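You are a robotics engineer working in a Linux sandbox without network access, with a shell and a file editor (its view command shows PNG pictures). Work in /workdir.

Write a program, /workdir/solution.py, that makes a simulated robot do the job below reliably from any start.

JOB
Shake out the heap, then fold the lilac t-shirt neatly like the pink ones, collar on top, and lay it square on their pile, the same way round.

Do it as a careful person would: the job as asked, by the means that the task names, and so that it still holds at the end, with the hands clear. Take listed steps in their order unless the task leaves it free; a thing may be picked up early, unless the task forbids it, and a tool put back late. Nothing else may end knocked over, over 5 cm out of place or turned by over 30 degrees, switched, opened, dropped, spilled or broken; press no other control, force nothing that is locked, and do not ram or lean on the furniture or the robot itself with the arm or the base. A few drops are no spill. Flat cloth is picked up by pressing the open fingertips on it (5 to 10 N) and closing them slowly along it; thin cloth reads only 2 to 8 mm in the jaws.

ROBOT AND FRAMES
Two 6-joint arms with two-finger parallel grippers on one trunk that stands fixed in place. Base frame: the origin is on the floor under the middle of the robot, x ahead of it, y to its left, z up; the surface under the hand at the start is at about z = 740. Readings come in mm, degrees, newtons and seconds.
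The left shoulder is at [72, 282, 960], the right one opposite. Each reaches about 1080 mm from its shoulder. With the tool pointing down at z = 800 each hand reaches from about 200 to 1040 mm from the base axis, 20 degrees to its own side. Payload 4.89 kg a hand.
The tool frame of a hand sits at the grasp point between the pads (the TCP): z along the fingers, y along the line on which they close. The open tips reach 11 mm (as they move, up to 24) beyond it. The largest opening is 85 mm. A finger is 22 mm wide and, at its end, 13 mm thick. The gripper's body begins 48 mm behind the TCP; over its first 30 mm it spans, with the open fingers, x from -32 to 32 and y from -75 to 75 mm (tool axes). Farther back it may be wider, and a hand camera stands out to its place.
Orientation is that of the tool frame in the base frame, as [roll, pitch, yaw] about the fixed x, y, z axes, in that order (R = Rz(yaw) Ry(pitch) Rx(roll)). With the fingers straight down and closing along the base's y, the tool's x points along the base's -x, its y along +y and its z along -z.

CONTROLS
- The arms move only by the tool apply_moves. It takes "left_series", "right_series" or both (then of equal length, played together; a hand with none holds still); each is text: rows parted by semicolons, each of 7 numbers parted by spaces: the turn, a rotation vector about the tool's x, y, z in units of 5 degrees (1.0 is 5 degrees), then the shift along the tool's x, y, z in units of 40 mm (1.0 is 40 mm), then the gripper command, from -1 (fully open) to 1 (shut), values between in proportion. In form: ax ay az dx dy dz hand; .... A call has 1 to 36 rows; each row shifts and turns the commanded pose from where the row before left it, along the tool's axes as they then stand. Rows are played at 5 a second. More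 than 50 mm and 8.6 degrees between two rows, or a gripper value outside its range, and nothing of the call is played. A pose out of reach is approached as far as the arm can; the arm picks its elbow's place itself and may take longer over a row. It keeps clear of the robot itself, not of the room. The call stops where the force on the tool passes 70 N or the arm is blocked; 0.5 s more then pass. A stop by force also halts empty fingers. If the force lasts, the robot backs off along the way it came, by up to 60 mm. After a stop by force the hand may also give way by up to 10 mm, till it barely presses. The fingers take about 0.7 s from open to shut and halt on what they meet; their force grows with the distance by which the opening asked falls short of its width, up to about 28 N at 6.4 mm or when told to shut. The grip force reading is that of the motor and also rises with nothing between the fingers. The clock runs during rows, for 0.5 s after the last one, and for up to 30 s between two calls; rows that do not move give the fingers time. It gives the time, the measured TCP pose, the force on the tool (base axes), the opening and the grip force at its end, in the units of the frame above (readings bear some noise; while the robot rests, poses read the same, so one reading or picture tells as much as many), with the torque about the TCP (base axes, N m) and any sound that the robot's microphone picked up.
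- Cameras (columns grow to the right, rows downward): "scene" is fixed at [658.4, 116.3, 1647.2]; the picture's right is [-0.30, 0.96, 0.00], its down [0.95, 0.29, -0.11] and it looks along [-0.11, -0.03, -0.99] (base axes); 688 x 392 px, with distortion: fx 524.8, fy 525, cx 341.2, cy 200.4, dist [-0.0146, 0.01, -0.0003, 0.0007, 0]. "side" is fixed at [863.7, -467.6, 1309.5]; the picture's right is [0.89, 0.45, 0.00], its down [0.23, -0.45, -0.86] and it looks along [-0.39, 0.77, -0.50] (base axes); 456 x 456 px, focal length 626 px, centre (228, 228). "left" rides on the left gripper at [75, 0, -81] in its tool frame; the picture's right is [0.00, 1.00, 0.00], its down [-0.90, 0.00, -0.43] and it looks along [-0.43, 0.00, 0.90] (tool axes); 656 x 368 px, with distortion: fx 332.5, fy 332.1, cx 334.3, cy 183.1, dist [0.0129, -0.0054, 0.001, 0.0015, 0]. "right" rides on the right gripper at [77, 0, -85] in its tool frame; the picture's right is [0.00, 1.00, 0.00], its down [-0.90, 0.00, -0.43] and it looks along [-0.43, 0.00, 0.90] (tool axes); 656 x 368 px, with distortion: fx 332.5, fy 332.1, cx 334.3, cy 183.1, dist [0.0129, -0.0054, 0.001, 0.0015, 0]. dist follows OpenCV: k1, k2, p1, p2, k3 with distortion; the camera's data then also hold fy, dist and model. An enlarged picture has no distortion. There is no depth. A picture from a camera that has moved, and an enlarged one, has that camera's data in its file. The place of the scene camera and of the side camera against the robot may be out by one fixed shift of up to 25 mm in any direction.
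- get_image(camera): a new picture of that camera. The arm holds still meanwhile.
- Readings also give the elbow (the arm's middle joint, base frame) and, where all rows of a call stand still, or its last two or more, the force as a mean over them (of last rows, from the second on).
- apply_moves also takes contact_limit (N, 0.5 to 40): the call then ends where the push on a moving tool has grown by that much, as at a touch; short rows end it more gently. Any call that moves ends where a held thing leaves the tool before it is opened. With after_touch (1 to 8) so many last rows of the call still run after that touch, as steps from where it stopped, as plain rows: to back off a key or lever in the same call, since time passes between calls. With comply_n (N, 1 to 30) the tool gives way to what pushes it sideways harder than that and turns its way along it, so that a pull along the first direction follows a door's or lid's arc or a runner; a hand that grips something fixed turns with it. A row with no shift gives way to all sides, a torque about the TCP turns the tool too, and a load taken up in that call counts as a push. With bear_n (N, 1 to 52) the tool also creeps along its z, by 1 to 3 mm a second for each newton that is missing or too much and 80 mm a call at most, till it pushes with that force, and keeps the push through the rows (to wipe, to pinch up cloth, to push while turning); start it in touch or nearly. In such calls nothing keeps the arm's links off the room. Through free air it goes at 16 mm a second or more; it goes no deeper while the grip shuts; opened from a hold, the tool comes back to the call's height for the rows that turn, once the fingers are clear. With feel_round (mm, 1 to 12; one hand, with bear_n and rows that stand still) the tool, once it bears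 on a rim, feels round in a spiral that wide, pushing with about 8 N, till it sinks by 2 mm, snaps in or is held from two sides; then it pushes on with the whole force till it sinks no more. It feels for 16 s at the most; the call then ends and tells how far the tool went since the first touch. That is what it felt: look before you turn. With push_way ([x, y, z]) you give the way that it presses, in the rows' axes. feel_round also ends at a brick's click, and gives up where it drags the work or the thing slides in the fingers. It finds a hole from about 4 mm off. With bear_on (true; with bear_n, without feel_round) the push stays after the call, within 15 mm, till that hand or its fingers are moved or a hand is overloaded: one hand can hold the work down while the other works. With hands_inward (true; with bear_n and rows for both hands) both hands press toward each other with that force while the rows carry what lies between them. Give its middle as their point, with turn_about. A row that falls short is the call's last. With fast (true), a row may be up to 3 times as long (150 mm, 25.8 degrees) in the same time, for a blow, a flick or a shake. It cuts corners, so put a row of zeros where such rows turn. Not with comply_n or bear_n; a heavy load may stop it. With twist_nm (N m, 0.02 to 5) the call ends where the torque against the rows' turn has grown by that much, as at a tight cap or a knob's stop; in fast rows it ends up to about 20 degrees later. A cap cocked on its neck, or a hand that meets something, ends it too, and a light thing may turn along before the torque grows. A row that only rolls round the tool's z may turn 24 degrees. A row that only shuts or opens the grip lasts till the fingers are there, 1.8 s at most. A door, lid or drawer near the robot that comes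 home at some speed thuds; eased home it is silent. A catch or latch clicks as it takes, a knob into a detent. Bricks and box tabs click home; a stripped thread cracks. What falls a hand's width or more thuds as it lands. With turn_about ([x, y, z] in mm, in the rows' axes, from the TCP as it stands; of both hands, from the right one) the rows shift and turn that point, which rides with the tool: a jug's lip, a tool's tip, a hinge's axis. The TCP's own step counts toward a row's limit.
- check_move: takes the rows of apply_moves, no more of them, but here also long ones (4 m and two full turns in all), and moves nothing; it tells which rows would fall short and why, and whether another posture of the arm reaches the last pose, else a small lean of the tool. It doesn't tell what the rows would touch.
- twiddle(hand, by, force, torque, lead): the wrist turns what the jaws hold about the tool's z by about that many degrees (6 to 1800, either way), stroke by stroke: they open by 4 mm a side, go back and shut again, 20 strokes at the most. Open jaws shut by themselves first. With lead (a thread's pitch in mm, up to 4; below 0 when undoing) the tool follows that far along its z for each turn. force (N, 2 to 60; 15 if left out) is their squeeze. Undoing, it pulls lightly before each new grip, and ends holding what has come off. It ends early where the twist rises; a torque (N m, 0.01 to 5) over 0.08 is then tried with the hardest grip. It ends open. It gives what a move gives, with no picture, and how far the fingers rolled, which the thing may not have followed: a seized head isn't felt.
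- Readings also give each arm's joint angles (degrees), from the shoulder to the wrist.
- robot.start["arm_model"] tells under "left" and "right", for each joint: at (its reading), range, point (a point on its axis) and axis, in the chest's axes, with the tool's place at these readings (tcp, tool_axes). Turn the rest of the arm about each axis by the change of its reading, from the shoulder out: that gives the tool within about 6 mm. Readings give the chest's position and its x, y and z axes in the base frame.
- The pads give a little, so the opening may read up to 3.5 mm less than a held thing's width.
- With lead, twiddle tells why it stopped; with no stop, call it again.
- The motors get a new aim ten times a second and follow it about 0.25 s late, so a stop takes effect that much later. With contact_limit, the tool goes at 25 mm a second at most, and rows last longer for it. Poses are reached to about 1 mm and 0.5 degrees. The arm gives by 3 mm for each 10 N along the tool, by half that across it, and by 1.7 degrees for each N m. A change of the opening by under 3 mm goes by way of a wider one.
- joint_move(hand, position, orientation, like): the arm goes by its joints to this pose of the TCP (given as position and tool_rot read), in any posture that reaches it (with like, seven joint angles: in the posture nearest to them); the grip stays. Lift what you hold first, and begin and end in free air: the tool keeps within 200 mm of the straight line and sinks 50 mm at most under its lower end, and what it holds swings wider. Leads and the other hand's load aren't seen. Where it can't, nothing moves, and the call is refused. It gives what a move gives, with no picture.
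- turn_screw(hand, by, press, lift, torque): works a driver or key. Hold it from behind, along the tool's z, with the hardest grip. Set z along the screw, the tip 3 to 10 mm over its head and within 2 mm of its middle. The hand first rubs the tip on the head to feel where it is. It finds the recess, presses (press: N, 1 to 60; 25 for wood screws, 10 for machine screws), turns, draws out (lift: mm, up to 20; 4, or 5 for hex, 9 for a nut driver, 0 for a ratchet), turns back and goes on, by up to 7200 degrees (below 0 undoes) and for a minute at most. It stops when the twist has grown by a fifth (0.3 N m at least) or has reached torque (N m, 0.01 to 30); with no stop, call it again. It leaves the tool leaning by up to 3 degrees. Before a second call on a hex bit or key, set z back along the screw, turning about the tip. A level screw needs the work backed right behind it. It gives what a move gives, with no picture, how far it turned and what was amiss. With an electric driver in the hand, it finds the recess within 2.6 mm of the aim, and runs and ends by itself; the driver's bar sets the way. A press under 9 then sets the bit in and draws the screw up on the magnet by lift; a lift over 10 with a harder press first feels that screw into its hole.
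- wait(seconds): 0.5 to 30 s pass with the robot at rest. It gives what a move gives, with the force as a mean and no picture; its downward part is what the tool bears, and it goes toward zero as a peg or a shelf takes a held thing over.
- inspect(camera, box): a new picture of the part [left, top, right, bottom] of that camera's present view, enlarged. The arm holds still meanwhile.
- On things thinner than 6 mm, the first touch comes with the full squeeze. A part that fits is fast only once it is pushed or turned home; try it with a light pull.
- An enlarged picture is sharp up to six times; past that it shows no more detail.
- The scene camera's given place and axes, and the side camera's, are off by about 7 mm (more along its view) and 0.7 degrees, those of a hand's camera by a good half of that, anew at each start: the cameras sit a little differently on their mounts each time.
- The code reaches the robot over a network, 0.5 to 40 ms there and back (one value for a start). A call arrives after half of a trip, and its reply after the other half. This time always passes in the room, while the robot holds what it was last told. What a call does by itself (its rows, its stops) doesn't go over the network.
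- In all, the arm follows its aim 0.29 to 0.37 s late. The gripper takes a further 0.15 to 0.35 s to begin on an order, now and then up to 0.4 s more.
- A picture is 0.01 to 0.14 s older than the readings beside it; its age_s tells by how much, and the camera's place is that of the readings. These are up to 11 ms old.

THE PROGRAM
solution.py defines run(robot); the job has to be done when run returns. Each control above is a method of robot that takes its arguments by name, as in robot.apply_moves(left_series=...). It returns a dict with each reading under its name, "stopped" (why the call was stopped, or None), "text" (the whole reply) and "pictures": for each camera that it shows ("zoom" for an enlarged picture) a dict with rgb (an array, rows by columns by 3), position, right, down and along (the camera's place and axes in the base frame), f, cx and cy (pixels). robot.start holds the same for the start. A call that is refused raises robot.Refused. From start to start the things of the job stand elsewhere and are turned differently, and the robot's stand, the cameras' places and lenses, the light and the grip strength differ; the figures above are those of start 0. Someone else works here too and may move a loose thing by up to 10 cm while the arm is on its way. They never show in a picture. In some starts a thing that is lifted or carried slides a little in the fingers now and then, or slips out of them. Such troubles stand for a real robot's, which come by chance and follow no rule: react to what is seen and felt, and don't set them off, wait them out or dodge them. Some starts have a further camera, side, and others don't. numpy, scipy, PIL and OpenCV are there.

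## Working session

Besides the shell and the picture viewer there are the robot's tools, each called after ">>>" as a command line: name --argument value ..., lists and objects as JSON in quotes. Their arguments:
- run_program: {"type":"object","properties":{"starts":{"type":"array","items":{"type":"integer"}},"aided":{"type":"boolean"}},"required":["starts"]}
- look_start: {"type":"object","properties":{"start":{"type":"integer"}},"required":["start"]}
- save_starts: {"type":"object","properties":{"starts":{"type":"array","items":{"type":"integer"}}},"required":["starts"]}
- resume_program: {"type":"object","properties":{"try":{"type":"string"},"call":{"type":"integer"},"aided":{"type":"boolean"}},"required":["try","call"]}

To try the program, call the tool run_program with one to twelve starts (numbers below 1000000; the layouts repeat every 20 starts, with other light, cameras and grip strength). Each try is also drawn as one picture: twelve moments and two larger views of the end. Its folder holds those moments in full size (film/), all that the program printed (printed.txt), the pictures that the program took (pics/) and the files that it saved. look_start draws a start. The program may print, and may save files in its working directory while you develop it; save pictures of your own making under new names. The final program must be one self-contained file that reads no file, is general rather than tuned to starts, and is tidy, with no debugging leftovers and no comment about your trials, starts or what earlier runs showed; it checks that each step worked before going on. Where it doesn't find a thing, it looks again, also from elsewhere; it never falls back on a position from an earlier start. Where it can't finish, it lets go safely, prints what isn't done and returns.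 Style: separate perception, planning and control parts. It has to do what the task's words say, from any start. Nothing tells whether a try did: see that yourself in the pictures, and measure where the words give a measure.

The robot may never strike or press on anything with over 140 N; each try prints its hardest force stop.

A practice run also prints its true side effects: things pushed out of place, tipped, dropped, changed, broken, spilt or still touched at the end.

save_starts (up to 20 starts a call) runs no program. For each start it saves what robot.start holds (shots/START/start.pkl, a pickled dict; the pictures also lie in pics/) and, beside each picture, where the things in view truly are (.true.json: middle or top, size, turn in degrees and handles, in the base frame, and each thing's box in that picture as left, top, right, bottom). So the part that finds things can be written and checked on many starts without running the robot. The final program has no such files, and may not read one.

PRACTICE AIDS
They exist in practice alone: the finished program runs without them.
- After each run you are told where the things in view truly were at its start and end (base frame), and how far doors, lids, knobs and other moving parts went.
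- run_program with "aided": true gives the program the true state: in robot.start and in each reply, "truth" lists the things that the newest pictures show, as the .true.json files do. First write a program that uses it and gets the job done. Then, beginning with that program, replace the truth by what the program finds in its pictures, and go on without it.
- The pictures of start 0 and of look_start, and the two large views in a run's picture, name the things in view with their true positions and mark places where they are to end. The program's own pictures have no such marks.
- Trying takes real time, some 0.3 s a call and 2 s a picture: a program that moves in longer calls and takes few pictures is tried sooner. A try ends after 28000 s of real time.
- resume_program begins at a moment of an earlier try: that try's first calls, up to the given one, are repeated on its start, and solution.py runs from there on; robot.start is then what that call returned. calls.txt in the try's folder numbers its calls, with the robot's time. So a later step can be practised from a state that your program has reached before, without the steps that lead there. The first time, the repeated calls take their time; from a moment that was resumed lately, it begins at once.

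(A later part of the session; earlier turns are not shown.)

View /workdir/tmp/m0.jpg

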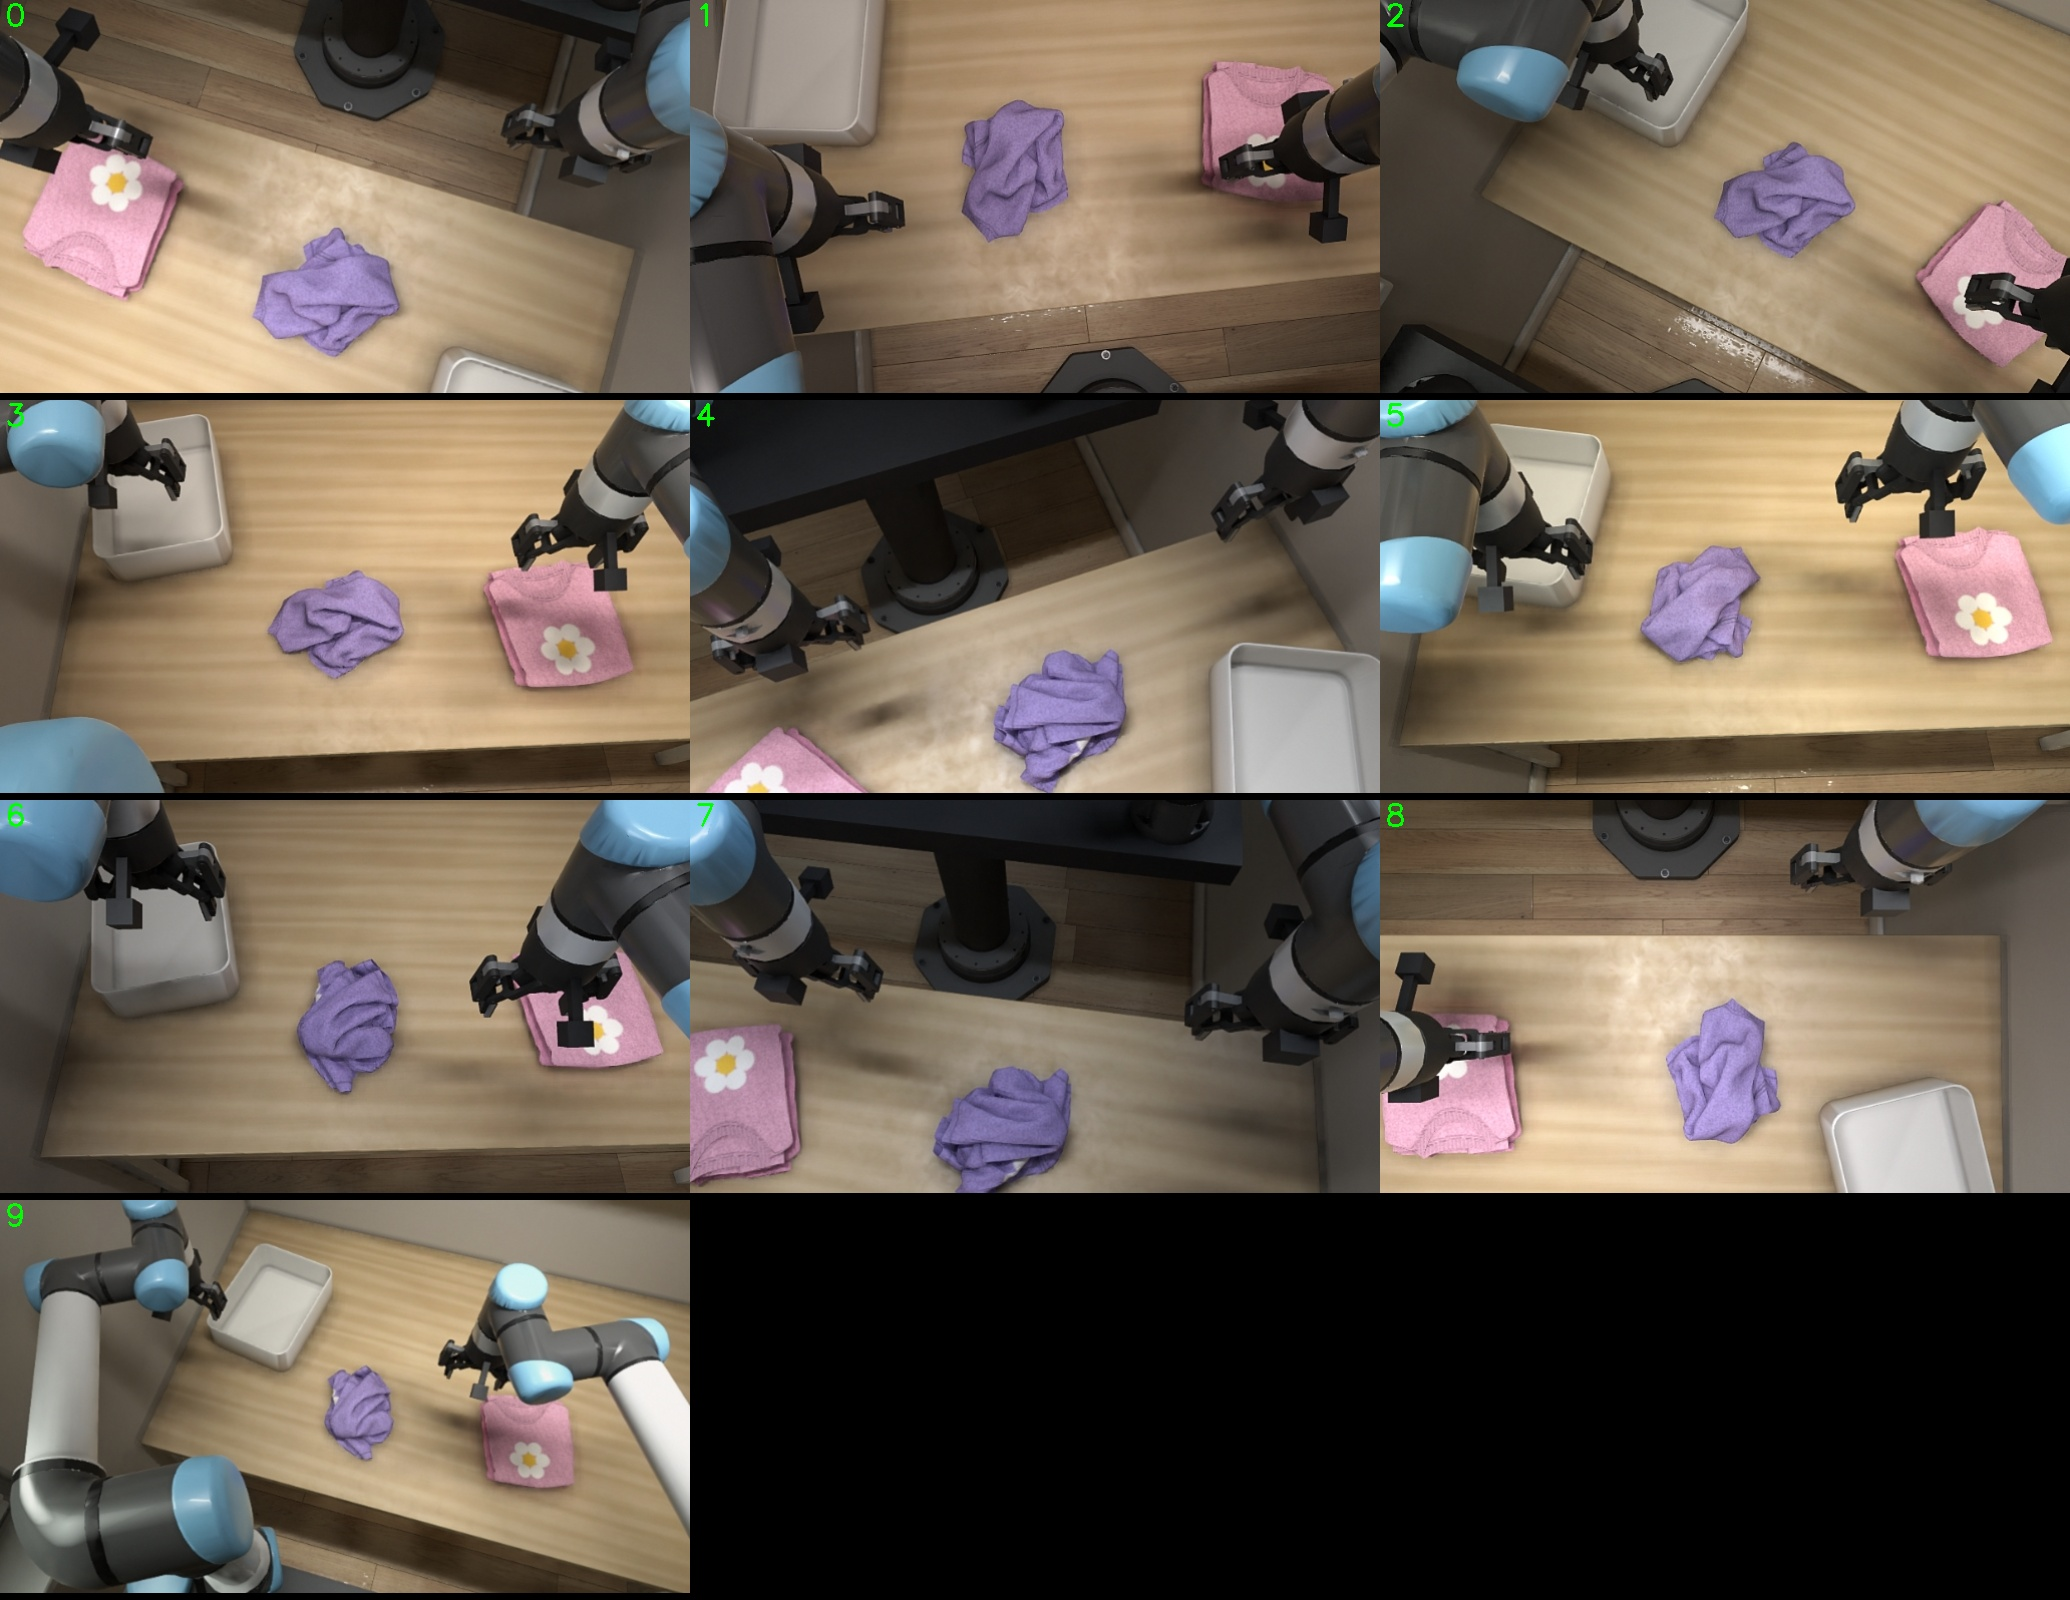

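View /workdir/tmp/m1.jpg

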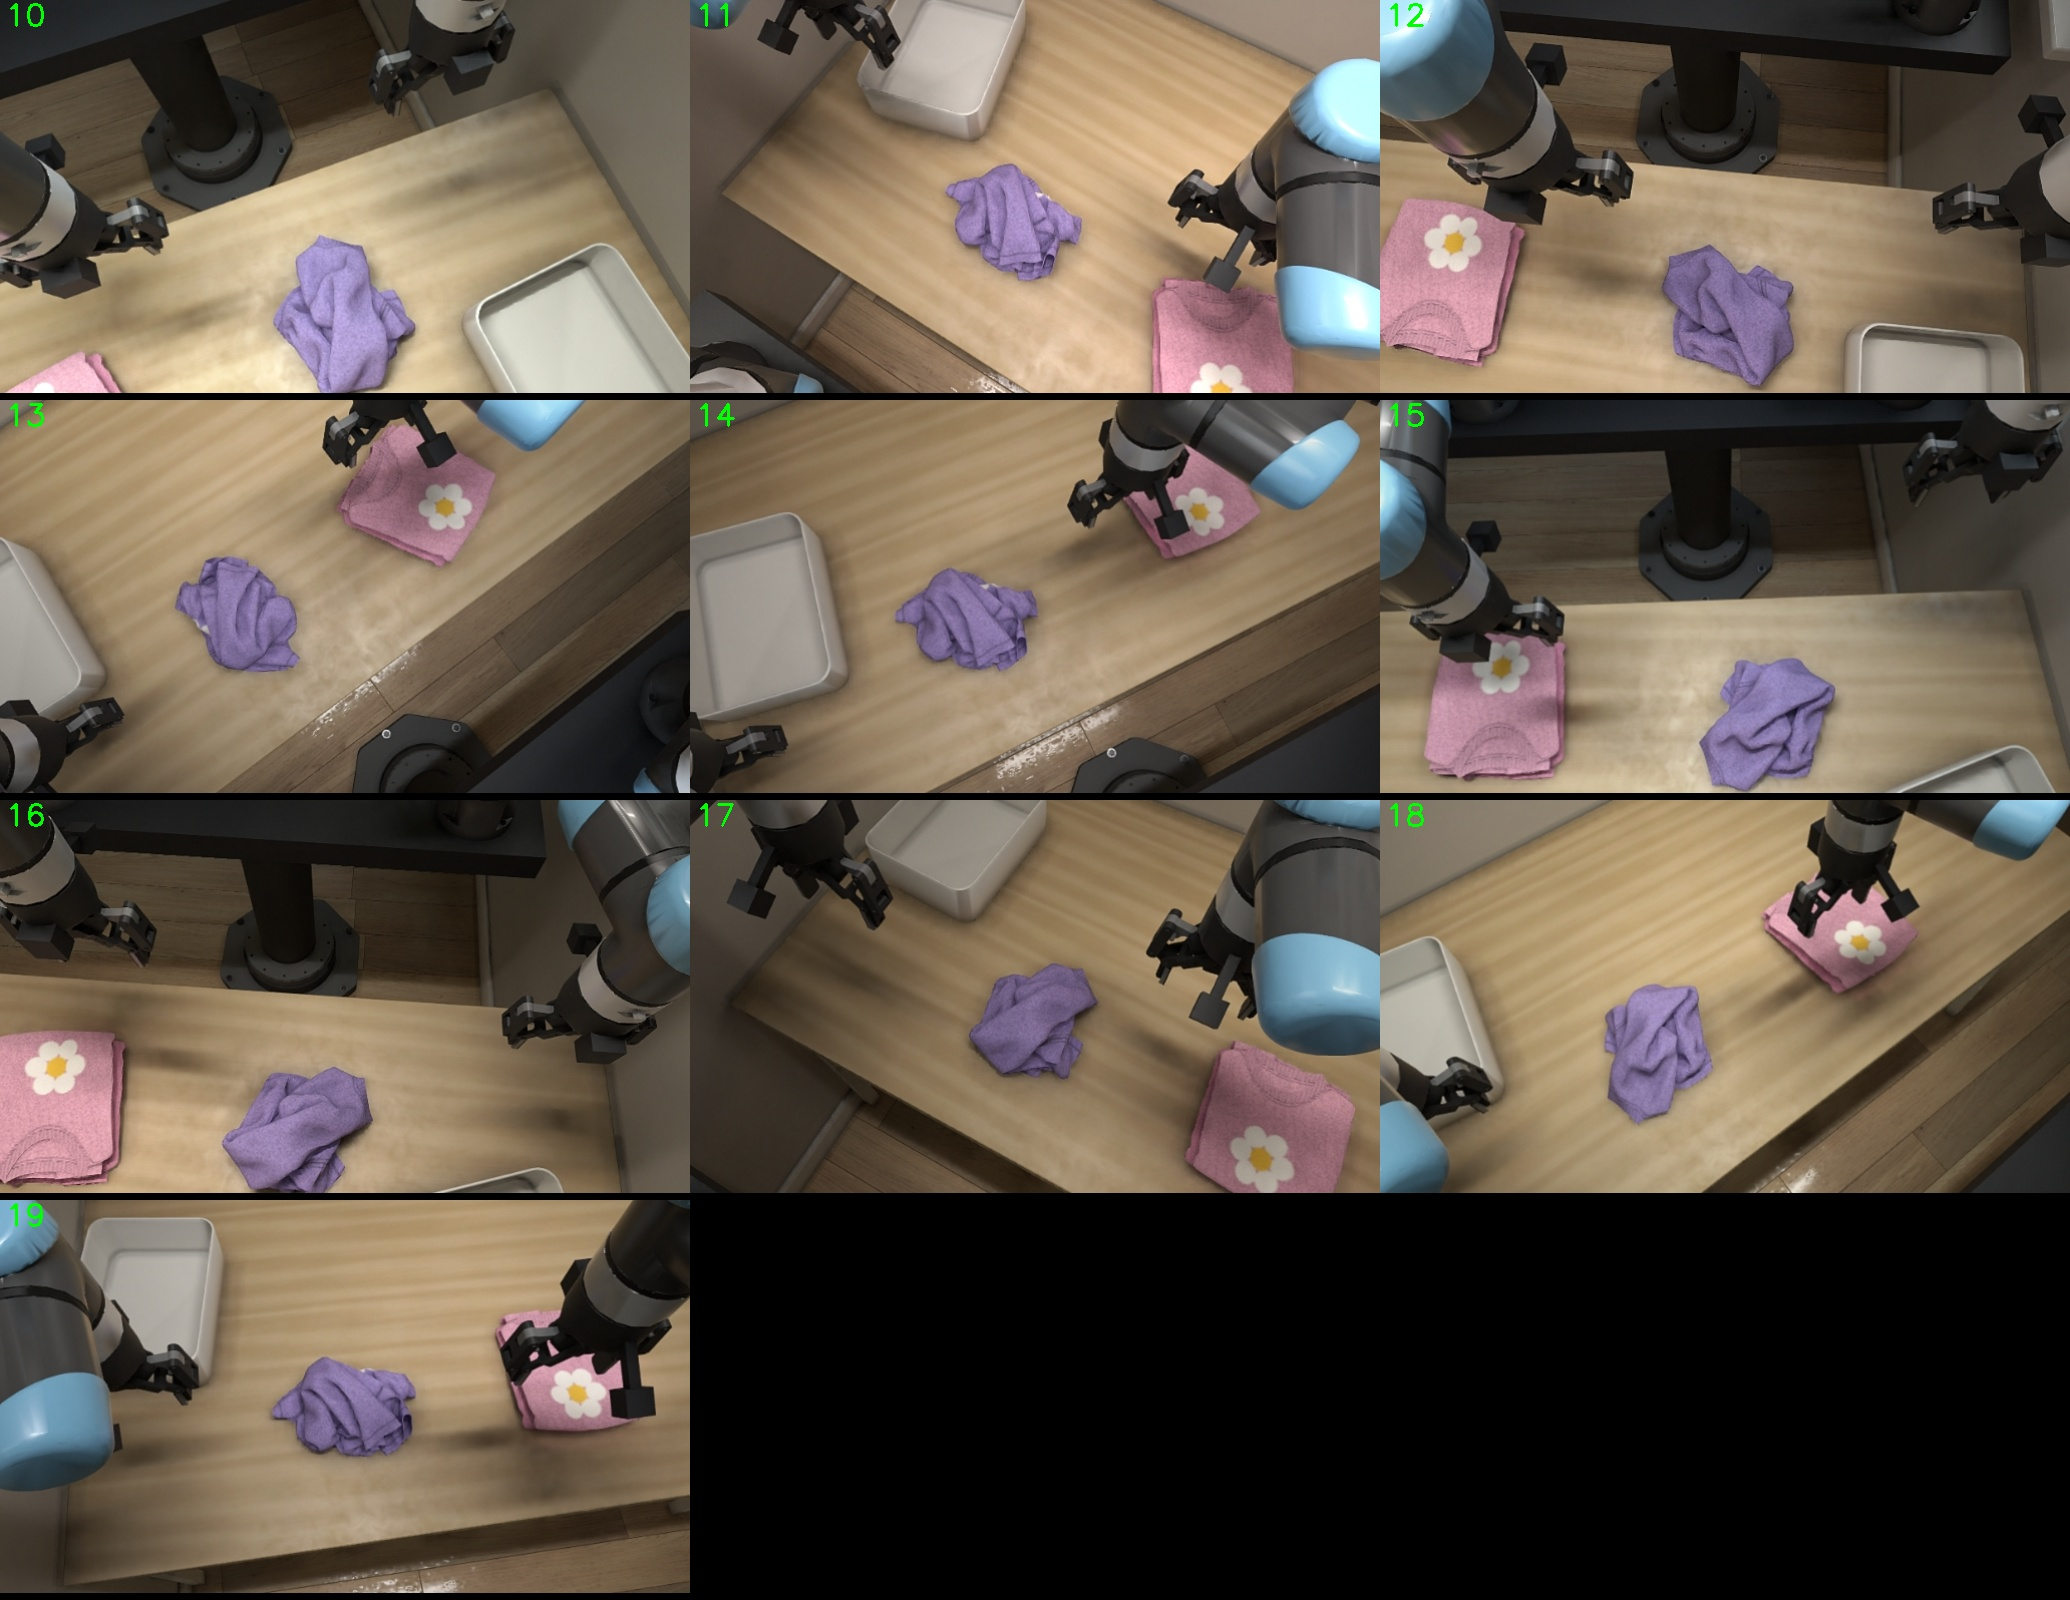

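```bash
cd /workdir; python3 - <<'E'
import json,pickle,glob
for i in range(20):
    s=pickle.load(open(f'shots/{i}/start.pkl','rb'))
    seen={}
    for f in glob.glob(f'shots/{i}/pics/*.true.json'):
        for t in json.load(open(f))['things']:
            seen[(t['name'],tuple(t['centre']))]=t
    print(i,s['left_position'],s['right_position'],s['chest position'],s['left_tool_rot'],s['right_tool_rot'])
    for k,t in sorted(seen.items()):
        print('    ',{a:b for a,b in t.items() if a not in('box','corners')})
E
```

```text
0 [460.8, 319.1, 1022.4] [606.2, -176.8, 1076.1] [0.0, 0.0, 959.9] [180.0, 0.0, -180.0] [-180.0, 0.0, -180.0]
     {'name': 'folded pink t-shirt', 'centre': [703.0, -290.0, 771.0], 'size': [215.0, 244.0, 21.0], 'yaw': -96.0, 'tilt': 0, 'foot_top_z': [761.0, 781.0]}
     {'name': 'folded pink t-shirt', 'centre': [712.0, -292.0, 750.0], 'size': [215.0, 244.0, 21.0], 'yaw': -98.0, 'tilt': 0, 'foot_top_z': [738.0, 762.0]}
     {'name': 'lilac t-shirt', 'centre': [716.0, 115.0, 772.0], 'top_z': 834.0}
1 [521.7, 368.8, 1095.3] [548.7, -115.1, 1003.3] [-0.0, 0.1, 960.0] [-180.0, 0.0, -180.0] [180.0, 0.0, -180.0]
     {'name': 'folded pink t-shirt', 'centre': [653.0, -238.0, 771.0], 'size': [215.0, 244.0, 21.0], 'yaw': -102.0, 'tilt': 0, 'foot_top_z': [761.0, 781.0]}
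     {'name': 'folded pink t-shirt', 'centre': [662.0, -241.0, 750.0], 'size': [215.0, 244.0, 21.0], 'yaw': -104.0, 'tilt': 0, 'foot_top_z': [738.0, 762.0]}
     {'name': 'lilac t-shirt', 'centre': [646.0, 193.0, 772.0], 'top_z': 834.0}
2 [613.1, 357.8, 1025.4] [530.3, -182.1, 1091.9] [-0.0, 0.1, 960.1] [-180.0, 0.0, -180.0] [180.0, 0.0, -180.0]
     {'name': 'folded pink t-shirt', 'centre': [665.0, -301.0, 771.0], 'size': [215.0, 244.0, 21.0], 'yaw': -112.0, 'tilt': 0, 'foot_top_z': [761.0, 781.0]}
     {'name': 'folded pink t-shirt', 'centre': [675.0, -297.0, 750.0], 'size': [215.0, 244.0, 21.0], 'yaw': -115.0, 'tilt': 0, 'foot_top_z': [738.0, 762.0]}
     {'name': 'lilac t-shirt', 'centre': [642.0, 86.0, 772.0], 'top_z': 834.0}
     {'name': 'white laundry basket', 'centre': [780.0, 418.0, 790.0], 'size': [300.0, 230.0, 100.0], 'yaw': 178.0, 'tilt': 0, 'foot_top_z': [740.0, 840.0]}
3 [674.8, 414.6, 1023.4] [539.5, -151.9, 1026.6] [-0.1, 0.2, 959.9] [-180.0, 0.0, -180.0] [180.0, 0.0, 180.0]
     {'name': 'folded pink t-shirt', 'centre': [557.0, -250.0, 771.0], 'size': [215.0, 244.0, 21.0], 'yaw': -84.0, 'tilt': 0, 'foot_top_z': [761.0, 781.0]}
     {'name': 'folded pink t-shirt', 'centre': [569.0, -241.0, 750.0], 'size': [215.0, 244.0, 21.0], 'yaw': -86.0, 'tilt': 0, 'foot_top_z': [738.0, 762.0]}
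     {'name': 'lilac t-shirt', 'centre': [581.0, 131.0, 772.0], 'top_z': 834.0}
     {'name': 'white laundry basket', 'centre': [840.0, 473.0, 790.0], 'size': [300.0, 230.0, 100.0], 'yaw': -170.0, 'tilt': 0, 'foot_top_z': [740.0, 840.0]}
4 [574.8, 429.1, 1032.1] [547.9, -119.0, 1004.2] [0.1, -0.1, 960.1] [180.0, 0.0, -180.0] [-180.0, 0.0, 180.0]
     {'name': 'folded pink t-shirt', 'centre': [684.0, -287.0, 771.0], 'size': [215.0, 244.0, 21.0], 'yaw': -58.0, 'tilt': 0, 'foot_top_z': [761.0, 781.0]}
     {'name': 'folded pink t-shirt', 'centre': [689.0, -278.0, 750.0], 'size': [215.0, 244.0, 21.0], 'yaw': -60.0, 'tilt': 0, 'foot_top_z': [738.0, 762.0]}
     {'name': 'lilac t-shirt', 'centre': [671.0, 151.0, 770.0], 'top_z': 828.0}
     {'name': 'white laundry basket', 'centre': [848.0, 452.0, 790.0], 'size': [300.0, 230.0, 100.0], 'yaw': 155.0, 'tilt': 0, 'foot_top_z': [740.0, 840.0]}
5 [557.6, 295.9, 1017.7] [604.7, -127.2, 1053.3] [-0.0, 0.0, 960.0] [-180.0, 0.0, -180.0] [-180.0, 0.0, -180.0]
     {'name': 'folded pink t-shirt', 'centre': [623.0, -353.0, 771.0], 'size': [215.0, 244.0, 21.0], 'yaw': -84.0, 'tilt': 0, 'foot_top_z': [761.0, 781.0]}
     {'name': 'folded pink t-shirt', 'centre': [635.0, -344.0, 750.0], 'size': [215.0, 244.0, 21.0], 'yaw': -87.0, 'tilt': 0, 'foot_top_z': [738.0, 762.0]}
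     {'name': 'lilac t-shirt', 'centre': [611.0, 109.0, 772.0], 'top_z': 834.0}
     {'name': 'white laundry basket', 'centre': [784.0, 412.0, 790.0], 'size': [300.0, 230.0, 100.0], 'yaw': 170.0, 'tilt': 0, 'foot_top_z': [740.0, 840.0]}
6 [653.8, 308.0, 1093.9] [550.0, -108.5, 1035.9] [0.1, -0.2, 960.0] [-180.0, 0.0, 180.0] [180.0, 0.0, 180.0]
     {'name': 'folded pink t-shirt', 'centre': [688.0, -320.0, 771.0], 'size': [215.0, 244.0, 21.0], 'yaw': -85.0, 'tilt': 0, 'foot_top_z': [761.0, 781.0]}
     {'name': 'folded pink t-shirt', 'centre': [701.0, -311.0, 750.0], 'size': [215.0, 244.0, 21.0], 'yaw': -88.0, 'tilt': 0, 'foot_top_z': [738.0, 762.0]}
     {'name': 'lilac t-shirt', 'centre': [674.0, 95.0, 770.0], 'top_z': 828.0}
     {'name': 'white laundry basket', 'centre': [850.0, 428.0, 790.0], 'size': [300.0, 230.0, 100.0], 'yaw': -169.0, 'tilt': 0, 'foot_top_z': [740.0, 840.0]}
7 [571.0, 455.3, 1054.8] [560.3, -18.0, 1009.2] [-0.1, -0.1, 960.0] [180.0, 0.0, -180.0] [180.0, 0.0, -180.0]
     {'name': 'folded pink t-shirt', 'centre': [682.0, -244.0, 771.0], 'size': [215.0, 244.0, 21.0], 'yaw': -72.0, 'tilt': 0, 'foot_top_z': [761.0, 781.0]}
     {'name': 'folded pink t-shirt', 'centre': [692.0, -230.0, 750.0], 'size': [215.0, 244.0, 21.0], 'yaw': -75.0, 'tilt': 0, 'foot_top_z': [738.0, 762.0]}
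     {'name': 'lilac t-shirt', 'centre': [672.0, 198.0, 770.0], 'top_z': 828.0}
     {'name': 'white laundry basket', 'centre': [887.0, 501.0, 790.0], 'size': [300.0, 230.0, 100.0], 'yaw': -169.0, 'tilt': 0, 'foot_top_z': [740.0, 840.0]}
8 [488.0, 276.0, 1085.5] [663.7, -180.7, 1006.0] [-0.1, -0.2, 960.1] [-180.0, 0.0, -180.0] [-180.0, 0.0, -180.0]
     {'name': 'folded pink t-shirt', 'centre': [750.0, -311.0, 771.0], 'size': [215.0, 244.0, 21.0], 'yaw': -85.0, 'tilt': 0, 'foot_top_z': [761.0, 781.0]}
     {'name': 'folded pink t-shirt', 'centre': [763.0, -303.0, 750.0], 'size': [215.0, 244.0, 21.0], 'yaw': -88.0, 'tilt': 0, 'foot_top_z': [738.0, 762.0]}
     {'name': 'lilac t-shirt', 'centre': [747.0, 149.0, 772.0], 'top_z': 834.0}
9 [549.0, 533.4, 1093.0] [559.9, -27.8, 1069.5] [0.0, -0.0, 960.0] [180.0, 0.0, 180.0] [-180.0, 0.0, 180.0]
     {'name': 'folded pink t-shirt', 'centre': [605.0, -225.0, 771.0], 'size': [215.0, 244.0, 21.0], 'yaw': -77.0, 'tilt': 0, 'foot_top_z': [761.0, 781.0]}
     {'name': 'folded pink t-shirt', 'centre': [616.0, -213.0, 750.0], 'size': [215.0, 244.0, 21.0], 'yaw': -80.0, 'tilt': 0, 'foot_top_z': [738.0, 762.0]}
     {'name': 'lilac t-shirt', 'centre': [577.0, 193.0, 770.0], 'top_z': 828.0}
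     {'name': 'white laundry basket', 'centre': [788.0, 486.0, 790.0], 'size': [300.0, 230.0, 100.0], 'yaw': 171.0, 'tilt': 0, 'foot_top_z': [740.0, 840.0]}
10 [581.4, 317.9, 1042.9] [628.6, -68.6, 1016.3] [-0.0, -0.1, 959.8] [-180.0, 0.0, 180.0] [180.0, 0.0, 180.0]
     {'name': 'folded pink t-shirt', 'centre': [779.0, -282.0, 771.0], 'size': [215.0, 244.0, 21.0], 'yaw': -76.0, 'tilt': 0, 'foot_top_z': [761.0, 781.0]}
     {'name': 'folded pink t-shirt', 'centre': [789.0, -269.0, 750.0], 'size': [215.0, 244.0, 21.0], 'yaw': -78.0, 'tilt': 0, 'foot_top_z': [738.0, 762.0]}
     {'name': 'lilac t-shirt', 'centre': [747.0, 150.0, 772.0], 'top_z': 834.0}
11 [533.7, 436.9, 1065.6] [556.1, -71.3, 1025.2] [-0.2, -0.0, 960.1] [180.0, 0.0, 180.0] [-180.0, 0.0, -180.0]
     {'name': 'folded pink t-shirt', 'centre': [496.0, -193.0, 771.0], 'size': [215.0, 244.0, 21.0], 'yaw': -65.0, 'tilt': 0, 'foot_top_z': [761.0, 781.0]}
     {'name': 'folded pink t-shirt', 'centre': [503.0, -185.0, 750.0], 'size': [215.0, 244.0, 21.0], 'yaw': -68.0, 'tilt': 0, 'foot_top_z': [738.0, 762.0]}
     {'name': 'lilac t-shirt', 'centre': [522.0, 204.0, 770.0], 'top_z': 828.0}
     {'name': 'white laundry basket', 'centre': [738.0, 486.0, 790.0], 'size': [300.0, 230.0, 100.0], 'yaw': -166.0, 'tilt': 0, 'foot_top_z': [740.0, 840.0]}
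12 [542.5, 364.5, 1072.4] [556.0, -68.9, 1106.2] [0.1, 0.1, 960.0] [-180.0, 0.0, 180.0] [179.9, 0.0, 180.0]
     {'name': 'folded pink t-shirt', 'centre': [626.0, -346.0, 771.0], 'size': [215.0, 244.0, 21.0], 'yaw': -95.0, 'tilt': 0, 'foot_top_z': [761.0, 781.0]}
     {'name': 'lilac t-shirt', 'centre': [638.0, 116.0, 772.0], 'top_z': 834.0}
     {'name': 'white laundry basket', 'centre': [785.0, 409.0, 790.0], 'size': [300.0, 230.0, 100.0], 'yaw': 180.0, 'tilt': 0, 'foot_top_z': [740.0, 840.0]}
13 [554.4, 315.2, 1013.6] [631.6, -190.7, 1082.3] [-0.0, -0.1, 960.0] [-180.0, 0.0, -180.0] [-180.0, 0.0, 180.0]
     {'name': 'folded pink t-shirt', 'centre': [615.0, -298.0, 771.0], 'size': [215.0, 244.0, 21.0], 'yaw': -64.0, 'tilt': 0, 'foot_top_z': [761.0, 781.0]}
     {'name': 'folded pink t-shirt', 'centre': [622.0, -290.0, 750.0], 'size': [215.0, 244.0, 21.0], 'yaw': -66.0, 'tilt': 0, 'foot_top_z': [738.0, 762.0]}
     {'name': 'lilac t-shirt', 'centre': [625.0, 94.0, 770.0], 'top_z': 828.0}
     {'name': 'white laundry basket', 'centre': [815.0, 447.0, 790.0], 'size': [300.0, 230.0, 100.0], 'yaw': 177.0, 'tilt': 0, 'foot_top_z': [740.0, 840.0]}
14 [471.5, 527.5, 1006.1] [560.0, -24.3, 1030.5] [-0.0, 0.0, 960.1] [180.0, 0.0, 180.0] [-180.0, 0.0, 180.0]
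     {'name': 'folded pink t-shirt', 'centre': [628.0, -253.0, 771.0], 'size': [215.0, 244.0, 21.0], 'yaw': -88.0, 'tilt': 0, 'foot_top_z': [761.0, 781.0]}
     {'name': 'folded pink t-shirt', 'centre': [637.0, -248.0, 750.0], 'size': [215.0, 244.0, 21.0], 'yaw': -90.0, 'tilt': 0, 'foot_top_z': [738.0, 762.0]}
     {'name': 'lilac t-shirt', 'centre': [575.0, 206.0, 770.0], 'top_z': 828.0}
     {'name': 'white laundry basket', 'centre': [728.0, 526.0, 790.0], 'size': [300.0, 230.0, 100.0], 'yaw': 171.0, 'tilt': 0, 'foot_top_z': [740.0, 840.0]}
15 [521.7, 319.6, 1098.7] [656.2, -209.0, 1031.0] [-0.2, -0.1, 960.0] [-180.0, 0.0, -180.0] [180.0, 0.0, 180.0]
     {'name': 'folded pink t-shirt', 'centre': [674.0, -329.0, 771.0], 'size': [215.0, 244.0, 21.0], 'yaw': -88.0, 'tilt': 0, 'foot_top_z': [761.0, 781.0]}
     {'name': 'folded pink t-shirt', 'centre': [682.0, -324.0, 750.0], 'size': [215.0, 244.0, 21.0], 'yaw': -91.0, 'tilt': 0, 'foot_top_z': [738.0, 762.0]}
     {'name': 'lilac t-shirt', 'centre': [713.0, 112.0, 772.0], 'top_z': 834.0}
16 [603.5, 448.3, 1002.5] [554.3, -84.6, 1053.4] [-0.0, -0.0, 959.9] [180.0, 0.0, -180.0] [-180.0, 0.0, 180.0]
     {'name': 'folded pink t-shirt', 'centre': [674.0, -252.0, 771.0], 'size': [215.0, 244.0, 21.0], 'yaw': -82.0, 'tilt': 0, 'foot_top_z': [761.0, 781.0]}
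     {'name': 'folded pink t-shirt', 'centre': [686.0, -241.0, 750.0], 'size': [215.0, 244.0, 21.0], 'yaw': -85.0, 'tilt': 0, 'foot_top_z': [738.0, 762.0]}
     {'name': 'lilac t-shirt', 'centre': [692.0, 137.0, 772.0], 'top_z': 834.0}
     {'name': 'white laundry basket', 'centre': [898.0, 431.0, 790.0], 'size': [300.0, 230.0, 100.0], 'yaw': -163.0, 'tilt': 0, 'foot_top_z': [740.0, 840.0]}
17 [511.3, 301.9, 1074.4] [615.2, -103.0, 1049.8] [-0.0, -0.1, 960.1] [180.0, 0.0, 180.0] [-180.0, 0.0, -180.0]
     {'name': 'folded pink t-shirt', 'centre': [620.0, -298.0, 771.0], 'size': [215.0, 244.0, 21.0], 'yaw': -88.0, 'tilt': 0, 'foot_top_z': [761.0, 781.0]}
     {'name': 'folded pink t-shirt', 'centre': [629.0, -293.0, 750.0], 'size': [215.0, 244.0, 21.0], 'yaw': -91.0, 'tilt': 0, 'foot_top_z': [738.0, 762.0]}
     {'name': 'lilac t-shirt', 'centre': [609.0, 102.0, 772.0], 'top_z': 834.0}
18 [592.7, 414.5, 1017.9] [547.9, -118.7, 1030.5] [0.0, -0.1, 960.0] [180.0, 0.0, -180.0] [-180.0, 0.0, 180.0]
     {'name': 'folded pink t-shirt', 'centre': [632.0, -275.0, 771.0], 'size': [215.0, 244.0, 21.0], 'yaw': -87.0, 'tilt': 0, 'foot_top_z': [761.0, 781.0]}
     {'name': 'folded pink t-shirt', 'centre': [642.0, -269.0, 750.0], 'size': [215.0, 244.0, 21.0], 'yaw': -90.0, 'tilt': 0, 'foot_top_z': [738.0, 762.0]}
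     {'name': 'lilac t-shirt', 'centre': [642.0, 137.0, 772.0], 'top_z': 834.0}
     {'name': 'white laundry basket', 'centre': [876.0, 474.0, 790.0], 'size': [300.0, 230.0, 100.0], 'yaw': 172.0, 'tilt': 0, 'foot_top_z': [740.0, 840.0]}
19 [603.2, 406.4, 1048.0] [558.3, -52.2, 1086.6] [-0.0, 0.1, 960.0] [180.0, 0.0, 180.0] [180.0, 0.0, -180.0]
     {'name': 'folded pink t-shirt', 'centre': [691.0, -235.0, 771.0], 'size': [215.0, 244.0, 21.0], 'yaw': -92.0, 'tilt': 0, 'foot_top_z': [761.0, 781.0]}
     {'name': 'folded pink t-shirt', 'centre': [700.0, -234.0, 750.0], 'size': [215.0, 244.0, 21.0], 'yaw': -94.0, 'tilt': 0, 'foot_top_z': [738.0, 762.0]}
     {'name': 'lilac t-shirt', 'centre': [673.0, 154.0, 770.0], 'top_z': 828.0}
     {'name': 'white laundry basket', 'centre': [913.0, 486.0, 790.0], 'size': [300.0, 230.0, 100.0], 'yaw': 171.0, 'tilt': 0, 'foot_top_z': [740.0, 840.0]}
```

```bash
mkdir -p /workdir/dev; cd /workdir; cat > dev/base0.py <<'E'
import time, pickle
import numpy as np, cv2
from scipy.spatial.transform import Rotation as Rot, Slerp

SIDES=('left','right')
def rpy(r): return Rot.from_euler('xyz',r,degrees=True)
def down(yaw=0,tilt=0,roll=0):
    # yaw about z; tilt>0 : fingers lean forward (+x)
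    return Rot.from_euler('z',yaw,degrees=True)*Rot.from_euler('x',roll,degrees=True)*Rot.from_euler('y',-tilt,degrees=True)*rpy([180,0,180])
class Bot:
    def __init__(s,robot):
        s.r=robot; s.last=robot.start; s.t0=time.time(); s.n=0
        s.grip={h:float(np.clip(1-2*s.last[h+'_opening']/85,-1,1)) for h in SIDES}
        for h in SIDES:
            if s.last[h+'_grasp_force']>10: s.grip[h]=1.0
    def pos(s,h): return np.array(s.last[h+'_position'],float)
    def rot(s,h): return rpy(s.last[h+'_tool_rot'])
    def rows(s,h,poses):
        p,R=s.pos(h),s.rot(h); out=[]
        for q,Q,g in poses:
            d=R.inv().apply(q-p)/40; a=np.degrees((R.inv()*Q).as_rotvec())/5
            out.append(' '.join('%.4f'%v for v in (*a,*d,g))); p,R=q,Q
        return out
    def play(s,tracks,**kw):
        rows={h:s.rows(h,t) for h,t in tracks.items()}
        n=len(next(iter(rows.values())))
        for i in range(0,n,36):
            t=time.time()
            s.last=s.r.apply_moves(**{h+'_series':'; '.join(r[i:i+36]) for h,r in rows.items()},**kw)
            s.log('play %d rows %.1fs'%(min(36,n-i),time.time()-t))
            if s.last['stopped']: break
        for h,t in tracks.items(): s.grip[h]=t[-1][2]
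        return s.last
    def log(s,m):
        L=s.last
        print('[%.0f|%.1f] %s'%(time.time()-s.t0,L['clock'],m),L['stopped'] or '',*[(h[0],L[h+'_position'],L[h+'_tool_rot'],L[h+'_ft_force'],L[h+'_opening'],L[h+'_grasp_force']) for h in SIDES],flush=True)
    def go(s,step=45,turn=8,hold=0,kw={},**goal):
        # goal: hand=(pos,rot,grip) or list of them (waypoints)
        goal={h:(g if isinstance(g,list) else [g]) for h,g in goal.items()}
        cur={h:(s.pos(h),s.rot(h),s.grip[h]) for h in goal}; tr={h:[] for h in goal}
        for k in range(len(next(iter(goal.values())))):
            nxt={}
            for h in goal:
                p,R,g=goal[h][k]; c=cur[h]
                nxt[h]=(c[0] if p is None else np.array(p,float),c[1] if R is None else R,c[2] if g is None else g)
            n=max(1,*[int(np.ceil(max(np.linalg.norm(nxt[h][0]-cur[h][0])/step,np.degrees((cur[h][1].inv()*nxt[h][1]).magnitude())/turn))) for h in goal])
            for h in goal:
                a,b=cur[h],nxt[h]; sl=Slerp([0,1],Rot.concatenate([a[1],b[1]]))
                tr[h]+=[(a[0]+(b[0]-a[0])*i/n,sl(i/n),b[2]) for i in range(1,n+1)]
            cur=nxt
        for h in goal: tr[h]+=[tr[h][-1]]*hold
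        return s.play(tr,**kw)
    def pic(s,cam):
        t=time.time(); r=s.r.get_image(camera=cam); print('pic',cam,'%.1fs'%(time.time()-t),list(r['pictures']),flush=True); return r['pictures'][cam]
E
cat > dev/e1.py <<'E'
def run(robot):
    b=Bot(robot)
    print(robot.start.get('truth'))
    r=b.go(left=([600,300,1250],down(0,-20),-1),right=([600,-300,1250],down(0,-20),-1))
    print(r['text']); print(list(r['pictures']), r.get('truth'))
    b.pic('left'); b.pic('right'); b.pic('scene')
    t=time.time(); z=robot.inspect(camera='right',box=[200,60,460,260]); print(time.time()-t,{k:(v if k!='rgb' else v.shape) for k,v in z['pictures']['zoom'].items()})
    b.go(right=([716,115,900],down(),-1),left=([450,450,1100],down(),-1))
    b.go(right=([716,115,780],down(),-0.5))
    b.go(right=(None,None,1),hold=3)
    r=b.go(right=([620,50,1300],down(),1))
    print(r.get('truth'))
    b.pic('scene'); b.pic('side')
    b.go(left=([400,450,1000],down(-60,80),-1))
    r=robot.get_image(camera='left'); print(r.get('truth'))
E
cat dev/base0.py dev/e1.py > solution.py
```

```text
(no output)
```

>>> run_program --starts '[0]' --aided true

```text
start 0: the program ran to its end; ended at 17 s after 13 calls; force stops 0; side effects: tee is still touched; picture: runs/002_start0/film.png
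truly, at the start (base frame, mm): lilac t-shirt middle [716.0, 115.0, 772.0]; folded pink t-shirt middle [703.0, -290.0, 771.0], turned -96.0 degrees; folded pink t-shirt middle [712.0, -292.0, 750.0], turned -98.0 degrees
truly, at the end (base frame, mm): lilac t-shirt middle [612.0, 69.0, 1136.0]
1249.0]
right_tool_rot: [180.0, -19.9, 179.9]
right_ft_force: [0.4, -0.2, 0.8]
right_moment: [0.0, 0.04, 0.02]
right_opening: 85.4
right_grasp_force: 0.0
right_joint angles: [-1.4, 23.0, 0.0, 43.0, 46.1, 90.5, -1.3]
right_elbow: [223.9, -416.3, 1346.8]
left joints allow a turn about the tool's z of: [170.0, -170.0]
right joints allow a turn about the tool's z of: [170.0, -170.0]
chest position: [0.4, 0.0, 959.9]
chest axes: [[1.0, -0.0001, -0.0004], [0.0001, 1.0, 0.0], [0.0004, 0.0, 1.0]]
[] [{'name': 'lilac t-shirt', 'centre': [716.0, 115.0, 772.0], 'corners': [[614.0, 87.0, 749.0], [796.0, 1.0, 744.0], [818.0, 146.0, 748.0], [704.0, 224.0, 798.0]], 'top_z': 834.0}]
pic left 0.7s ['left']
pic right 0.7s ['right']
pic scene 0.7s ['scene']
0.5230236053466797 {'position': array([ 555.4, -301.6, 1354.6]), 'right': array([1.7e-03, 1.0e+00, 5.0e-04]), 'down': array([ 0.9951, -0.0018,  0.099 ]), 'along': array([ 9.900e-02,  4.000e-04, -9.951e-01]), 'f': 619.9, 'cx': 336.3, 'cy': 229.6, 'age_s': 0.074, 'rgb': (373, 656, 3)}
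[6|6.2] play 13 rows 2.1s  ('l', [449.0, 448.6, 1099.6], [179.8, -0.2, -180.0], [-0.4, -0.2, 0.0], 85.0, 0.1) ('r', [716.6, 114.3, 903.5], [179.9, -0.3, -179.8], [-0.2, 0.4, 0.4], 85.4, 0.1)
[27|8.4] play 3 rows 21.3s  ('l', [448.9, 448.7, 1099.6], [179.8, -0.2, -180.0], [-0.7, 0.1, -0.5], 85.0, 0.1) ('r', [715.2, 115.1, 780.7], [179.7, 0.2, 180.0], [0.0, -0.3, 3.6], 63.7, 0.6)
[76|11.4] play 4 rows 48.7s  ('l', [448.8, 448.6, 1099.7], [179.8, -0.2, -180.0], [0.2, 0.0, 0.0], 85.0, 0.1) ('r', [716.4, 114.9, 784.3], [179.7, 0.4, 179.8], [0.2, 0.1, 8.9], 13.5, 26.5)
[120|15.2] play 12 rows 44.2s  ('l', [449.0, 448.7, 1099.6], [179.8, -0.2, -180.0], [-0.3, 0.7, -0.6], 85.0, 0.1) ('r', [628.3, 63.0, 1233.6], [-179.7, 0.2, 180.0], [0.3, 0.4, -0.4], 12.6, 23.1)
[{'name': 'lilac t-shirt', 'centre': [612.0, 69.0, 1136.0], 'corners': [[528.0, 27.0, 1157.0], [696.0, 18.0, 1108.0], [725.0, 60.0, 1144.0], [592.0, 139.0, 958.0]], 'top_z': 1252.0}]
pic scene 1.2s ['scene']
pic side 0.9s ['side']
[145|17.3] play 13 rows 22.7s stopped in row 8 (left hand): the arm was blocked; the commanded pose is now the measured one ('l', [426.3, 448.6, 1053.9], [-167.0, 36.7, 159.8], [-0.5, 0.1, 0.2], 85.0, 0.2) ('r', [628.4, 62.8, 1233.6], [-179.8, 0.2, 180.0], [-0.5, 0.0, -1.3], 12.6, 23.0)
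[{'name': 'lilac t-shirt', 'centre': [612.0, 69.0, 1136.0], 'corners': [[528.0, 27.0, 1157.0], [696.0, 18.0, 1108.0], [725.0, 60.0, 1144.0], [595.0, 138.0, 958.0]], 'top_z': 1252.0}]
```

View /workdir/runs/002_start0/film.png

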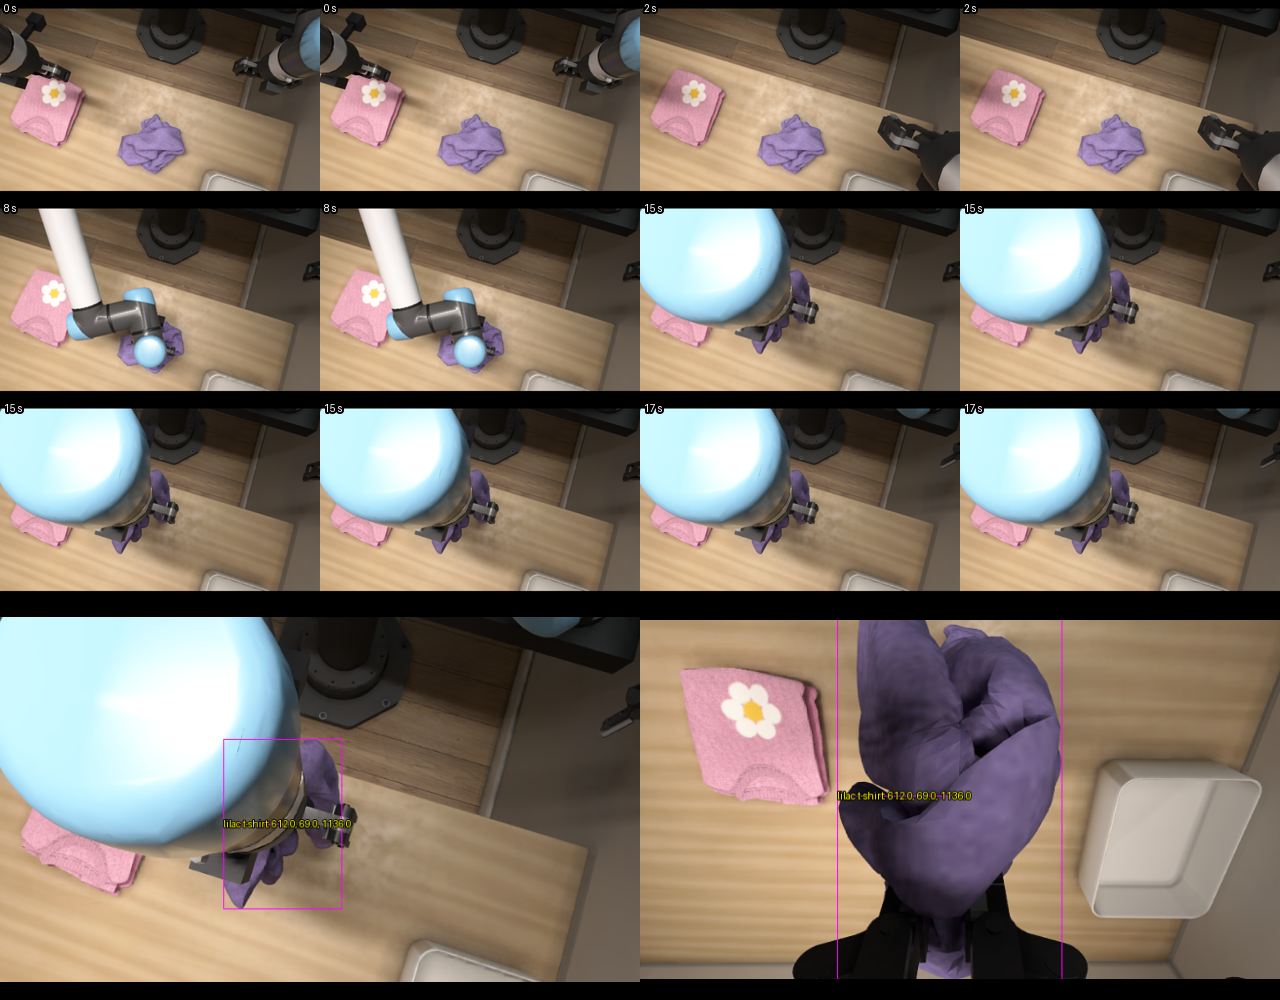

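```bash
cd /workdir; ls -R runs/002_start0; cat runs/002_start0/calls.txt | cut -c1-200; head -30 runs/002_start0/printed.txt | cut -c1-400
```

```text
runs/002_start0:
calls.txt
film
film.png
pics
printed.txt
solution.py

runs/002_start0/film:
00_0s.png
01_0s.png
02_2s.png
03_2s.png
04_8s.png
05_8s.png
06_15s.png
07_15s.png
08_15s.png
09_15s.png
10_17s.png
11_17s.png

runs/002_start0/pics:
000_left.json
000_left.png
000_right.json
000_right.png
000_scene.json
000_scene.png
000_side.json
000_side.png
002_left.json
002_left.png
003_right.json
003_right.png
004_scene.json
004_scene.png
005_zoom.json
005_zoom.png
012_scene.json
012_scene.png
013_side.json
013_side.png
015_left.json
015_left.png
1 2.0 s apply_moves
2 2.1 s get_image
3 2.1 s get_image
4 2.1 s get_image
5 2.1 s inspect
6 6.2 s apply_moves
7 8.4 s apply_moves
8 11.4 s apply_moves
9 15.2 s apply_moves
10 15.2 s get_image
11 15.2 s get_image
12 17.3 s apply_moves
13 17.3 s get_image
[{'name': 'lilac t-shirt', 'centre': [716.0, 115.0, 772.0], 'corners': [[614.0, 87.0, 749.0], [796.0, 1.0, 744.0], [818.0, 146.0, 748.0], [704.0, 224.0, 798.0]], 'top_z': 834.0}, {'name': 'folded pink t-shirt', 'centre': [703.0, -290.0, 771.0], 'size': [215.0, 244.0, 21.0], 'yaw': -96.0, 'tilt': 0, 'foot_top_z': [761.0, 781.0]}, {'name': 'folded pink t-shirt', 'centre': [712.0, -292.0, 750.0], 'si
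[1|2.0] play 6 rows 1.0s  ('l', [600.1, 301.2, 1249.5], [-179.8, -19.9, 179.8], [0.9, -0.2, -0.4], 85.0, 0.1) ('r', [599.7, -301.4, 1249.0], [180.0, -19.9, 179.9], [0.4, -0.2, 0.8], 85.4, 0.0)
clock: 2.0
left_position: [600.1, 301.2, 1249.5]
left_tool_rot: [-179.8, -19.9, 179.8]
left_ft_force: [0.9, -0.2, -0.4]
left_moment: [-0.01, 0.04, 0.01]
left_opening: 85.0
left_grasp_force: 0.1
left_joint angles: [-1.4, 23.1, 0.0, 42.7, 46.0, 90.4, -1.6]
left_elbow: [228.8, 417.1, 1350.7]
right_position: [599.7, -301.4, 1249.0]
right_tool_rot: [180.0, -19.9, 179.9]
right_ft_force: [0.4, -0.2, 0.8]
right_moment: [0.0, 0.04, 0.02]
right_opening: 85.4
right_grasp_force: 0.0
right_joint angles: [-1.4, 23.0, 0.0, 43.0, 46.1, 90.5, -1.3]
right_elbow: [223.9, -416.3, 1346.8]
left joints allow a turn about the tool's z of: [170.0, -170.0]
right joints allow a turn about the tool's z of: [170.0, -170.0]
chest position: [0.4, 0.0, 959.9]
chest axes: [[1.0, -0.0001, -0.0004], [0.0001, 1.0, 0.0], [0.0004, 0.0, 1.0]]
[] [{'name': 'lilac t-shirt', 'centre': [716.0, 115.0, 772.0], 'corners': [[614.0, 87.0, 749.0], [796.0, 1.0, 744.0], [818.0, 146.0, 748.0], [704.0, 224.0, 798.0]], 'top_z': 834.0}]
pic left 0.7s ['left']
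pic right 0.7s ['right']
pic scene 0.7s ['scene']
0.5230236053466797 {'position': array([ 555.4, -301.6, 1354.6]), 'right': array([1.7e-03, 1.0e+00, 5.0e-04]), 'down': array([ 0.9951, -0.0018,  0.099 ]), 'along': array([ 9.900e-02,  4.000e-04, -9.951e-01]), 'f': 619.9, 'cx': 336.3, 'cy': 229.6, 'age_s': 0.074, 'rgb': (373, 656, 3)}
[6|6.2] play 13 rows 2.1s  ('l', [449.0, 448.6, 1099.6], [179.8, -0.2, -180.0], [-0.4, -0.2, 0.0], 85.0, 0.1) ('r', [716.6, 114.3, 903.5], [179.9, -0.3, -179.8], [-0.2, 0.4, 0.4], 85.4, 0.1)
[27|8.4] play 3 rows 21.3s  ('l', [448.9, 448.7, 1099.6], [179.8, -0.2, -180.0], [-0.7, 0.1, -0.5], 85.0, 0.1) ('r', [715.2, 115.1, 780.7], [179.7, 0.2, 180.0], [0.0, -0.3, 3.6], 63.7, 0.6)
```

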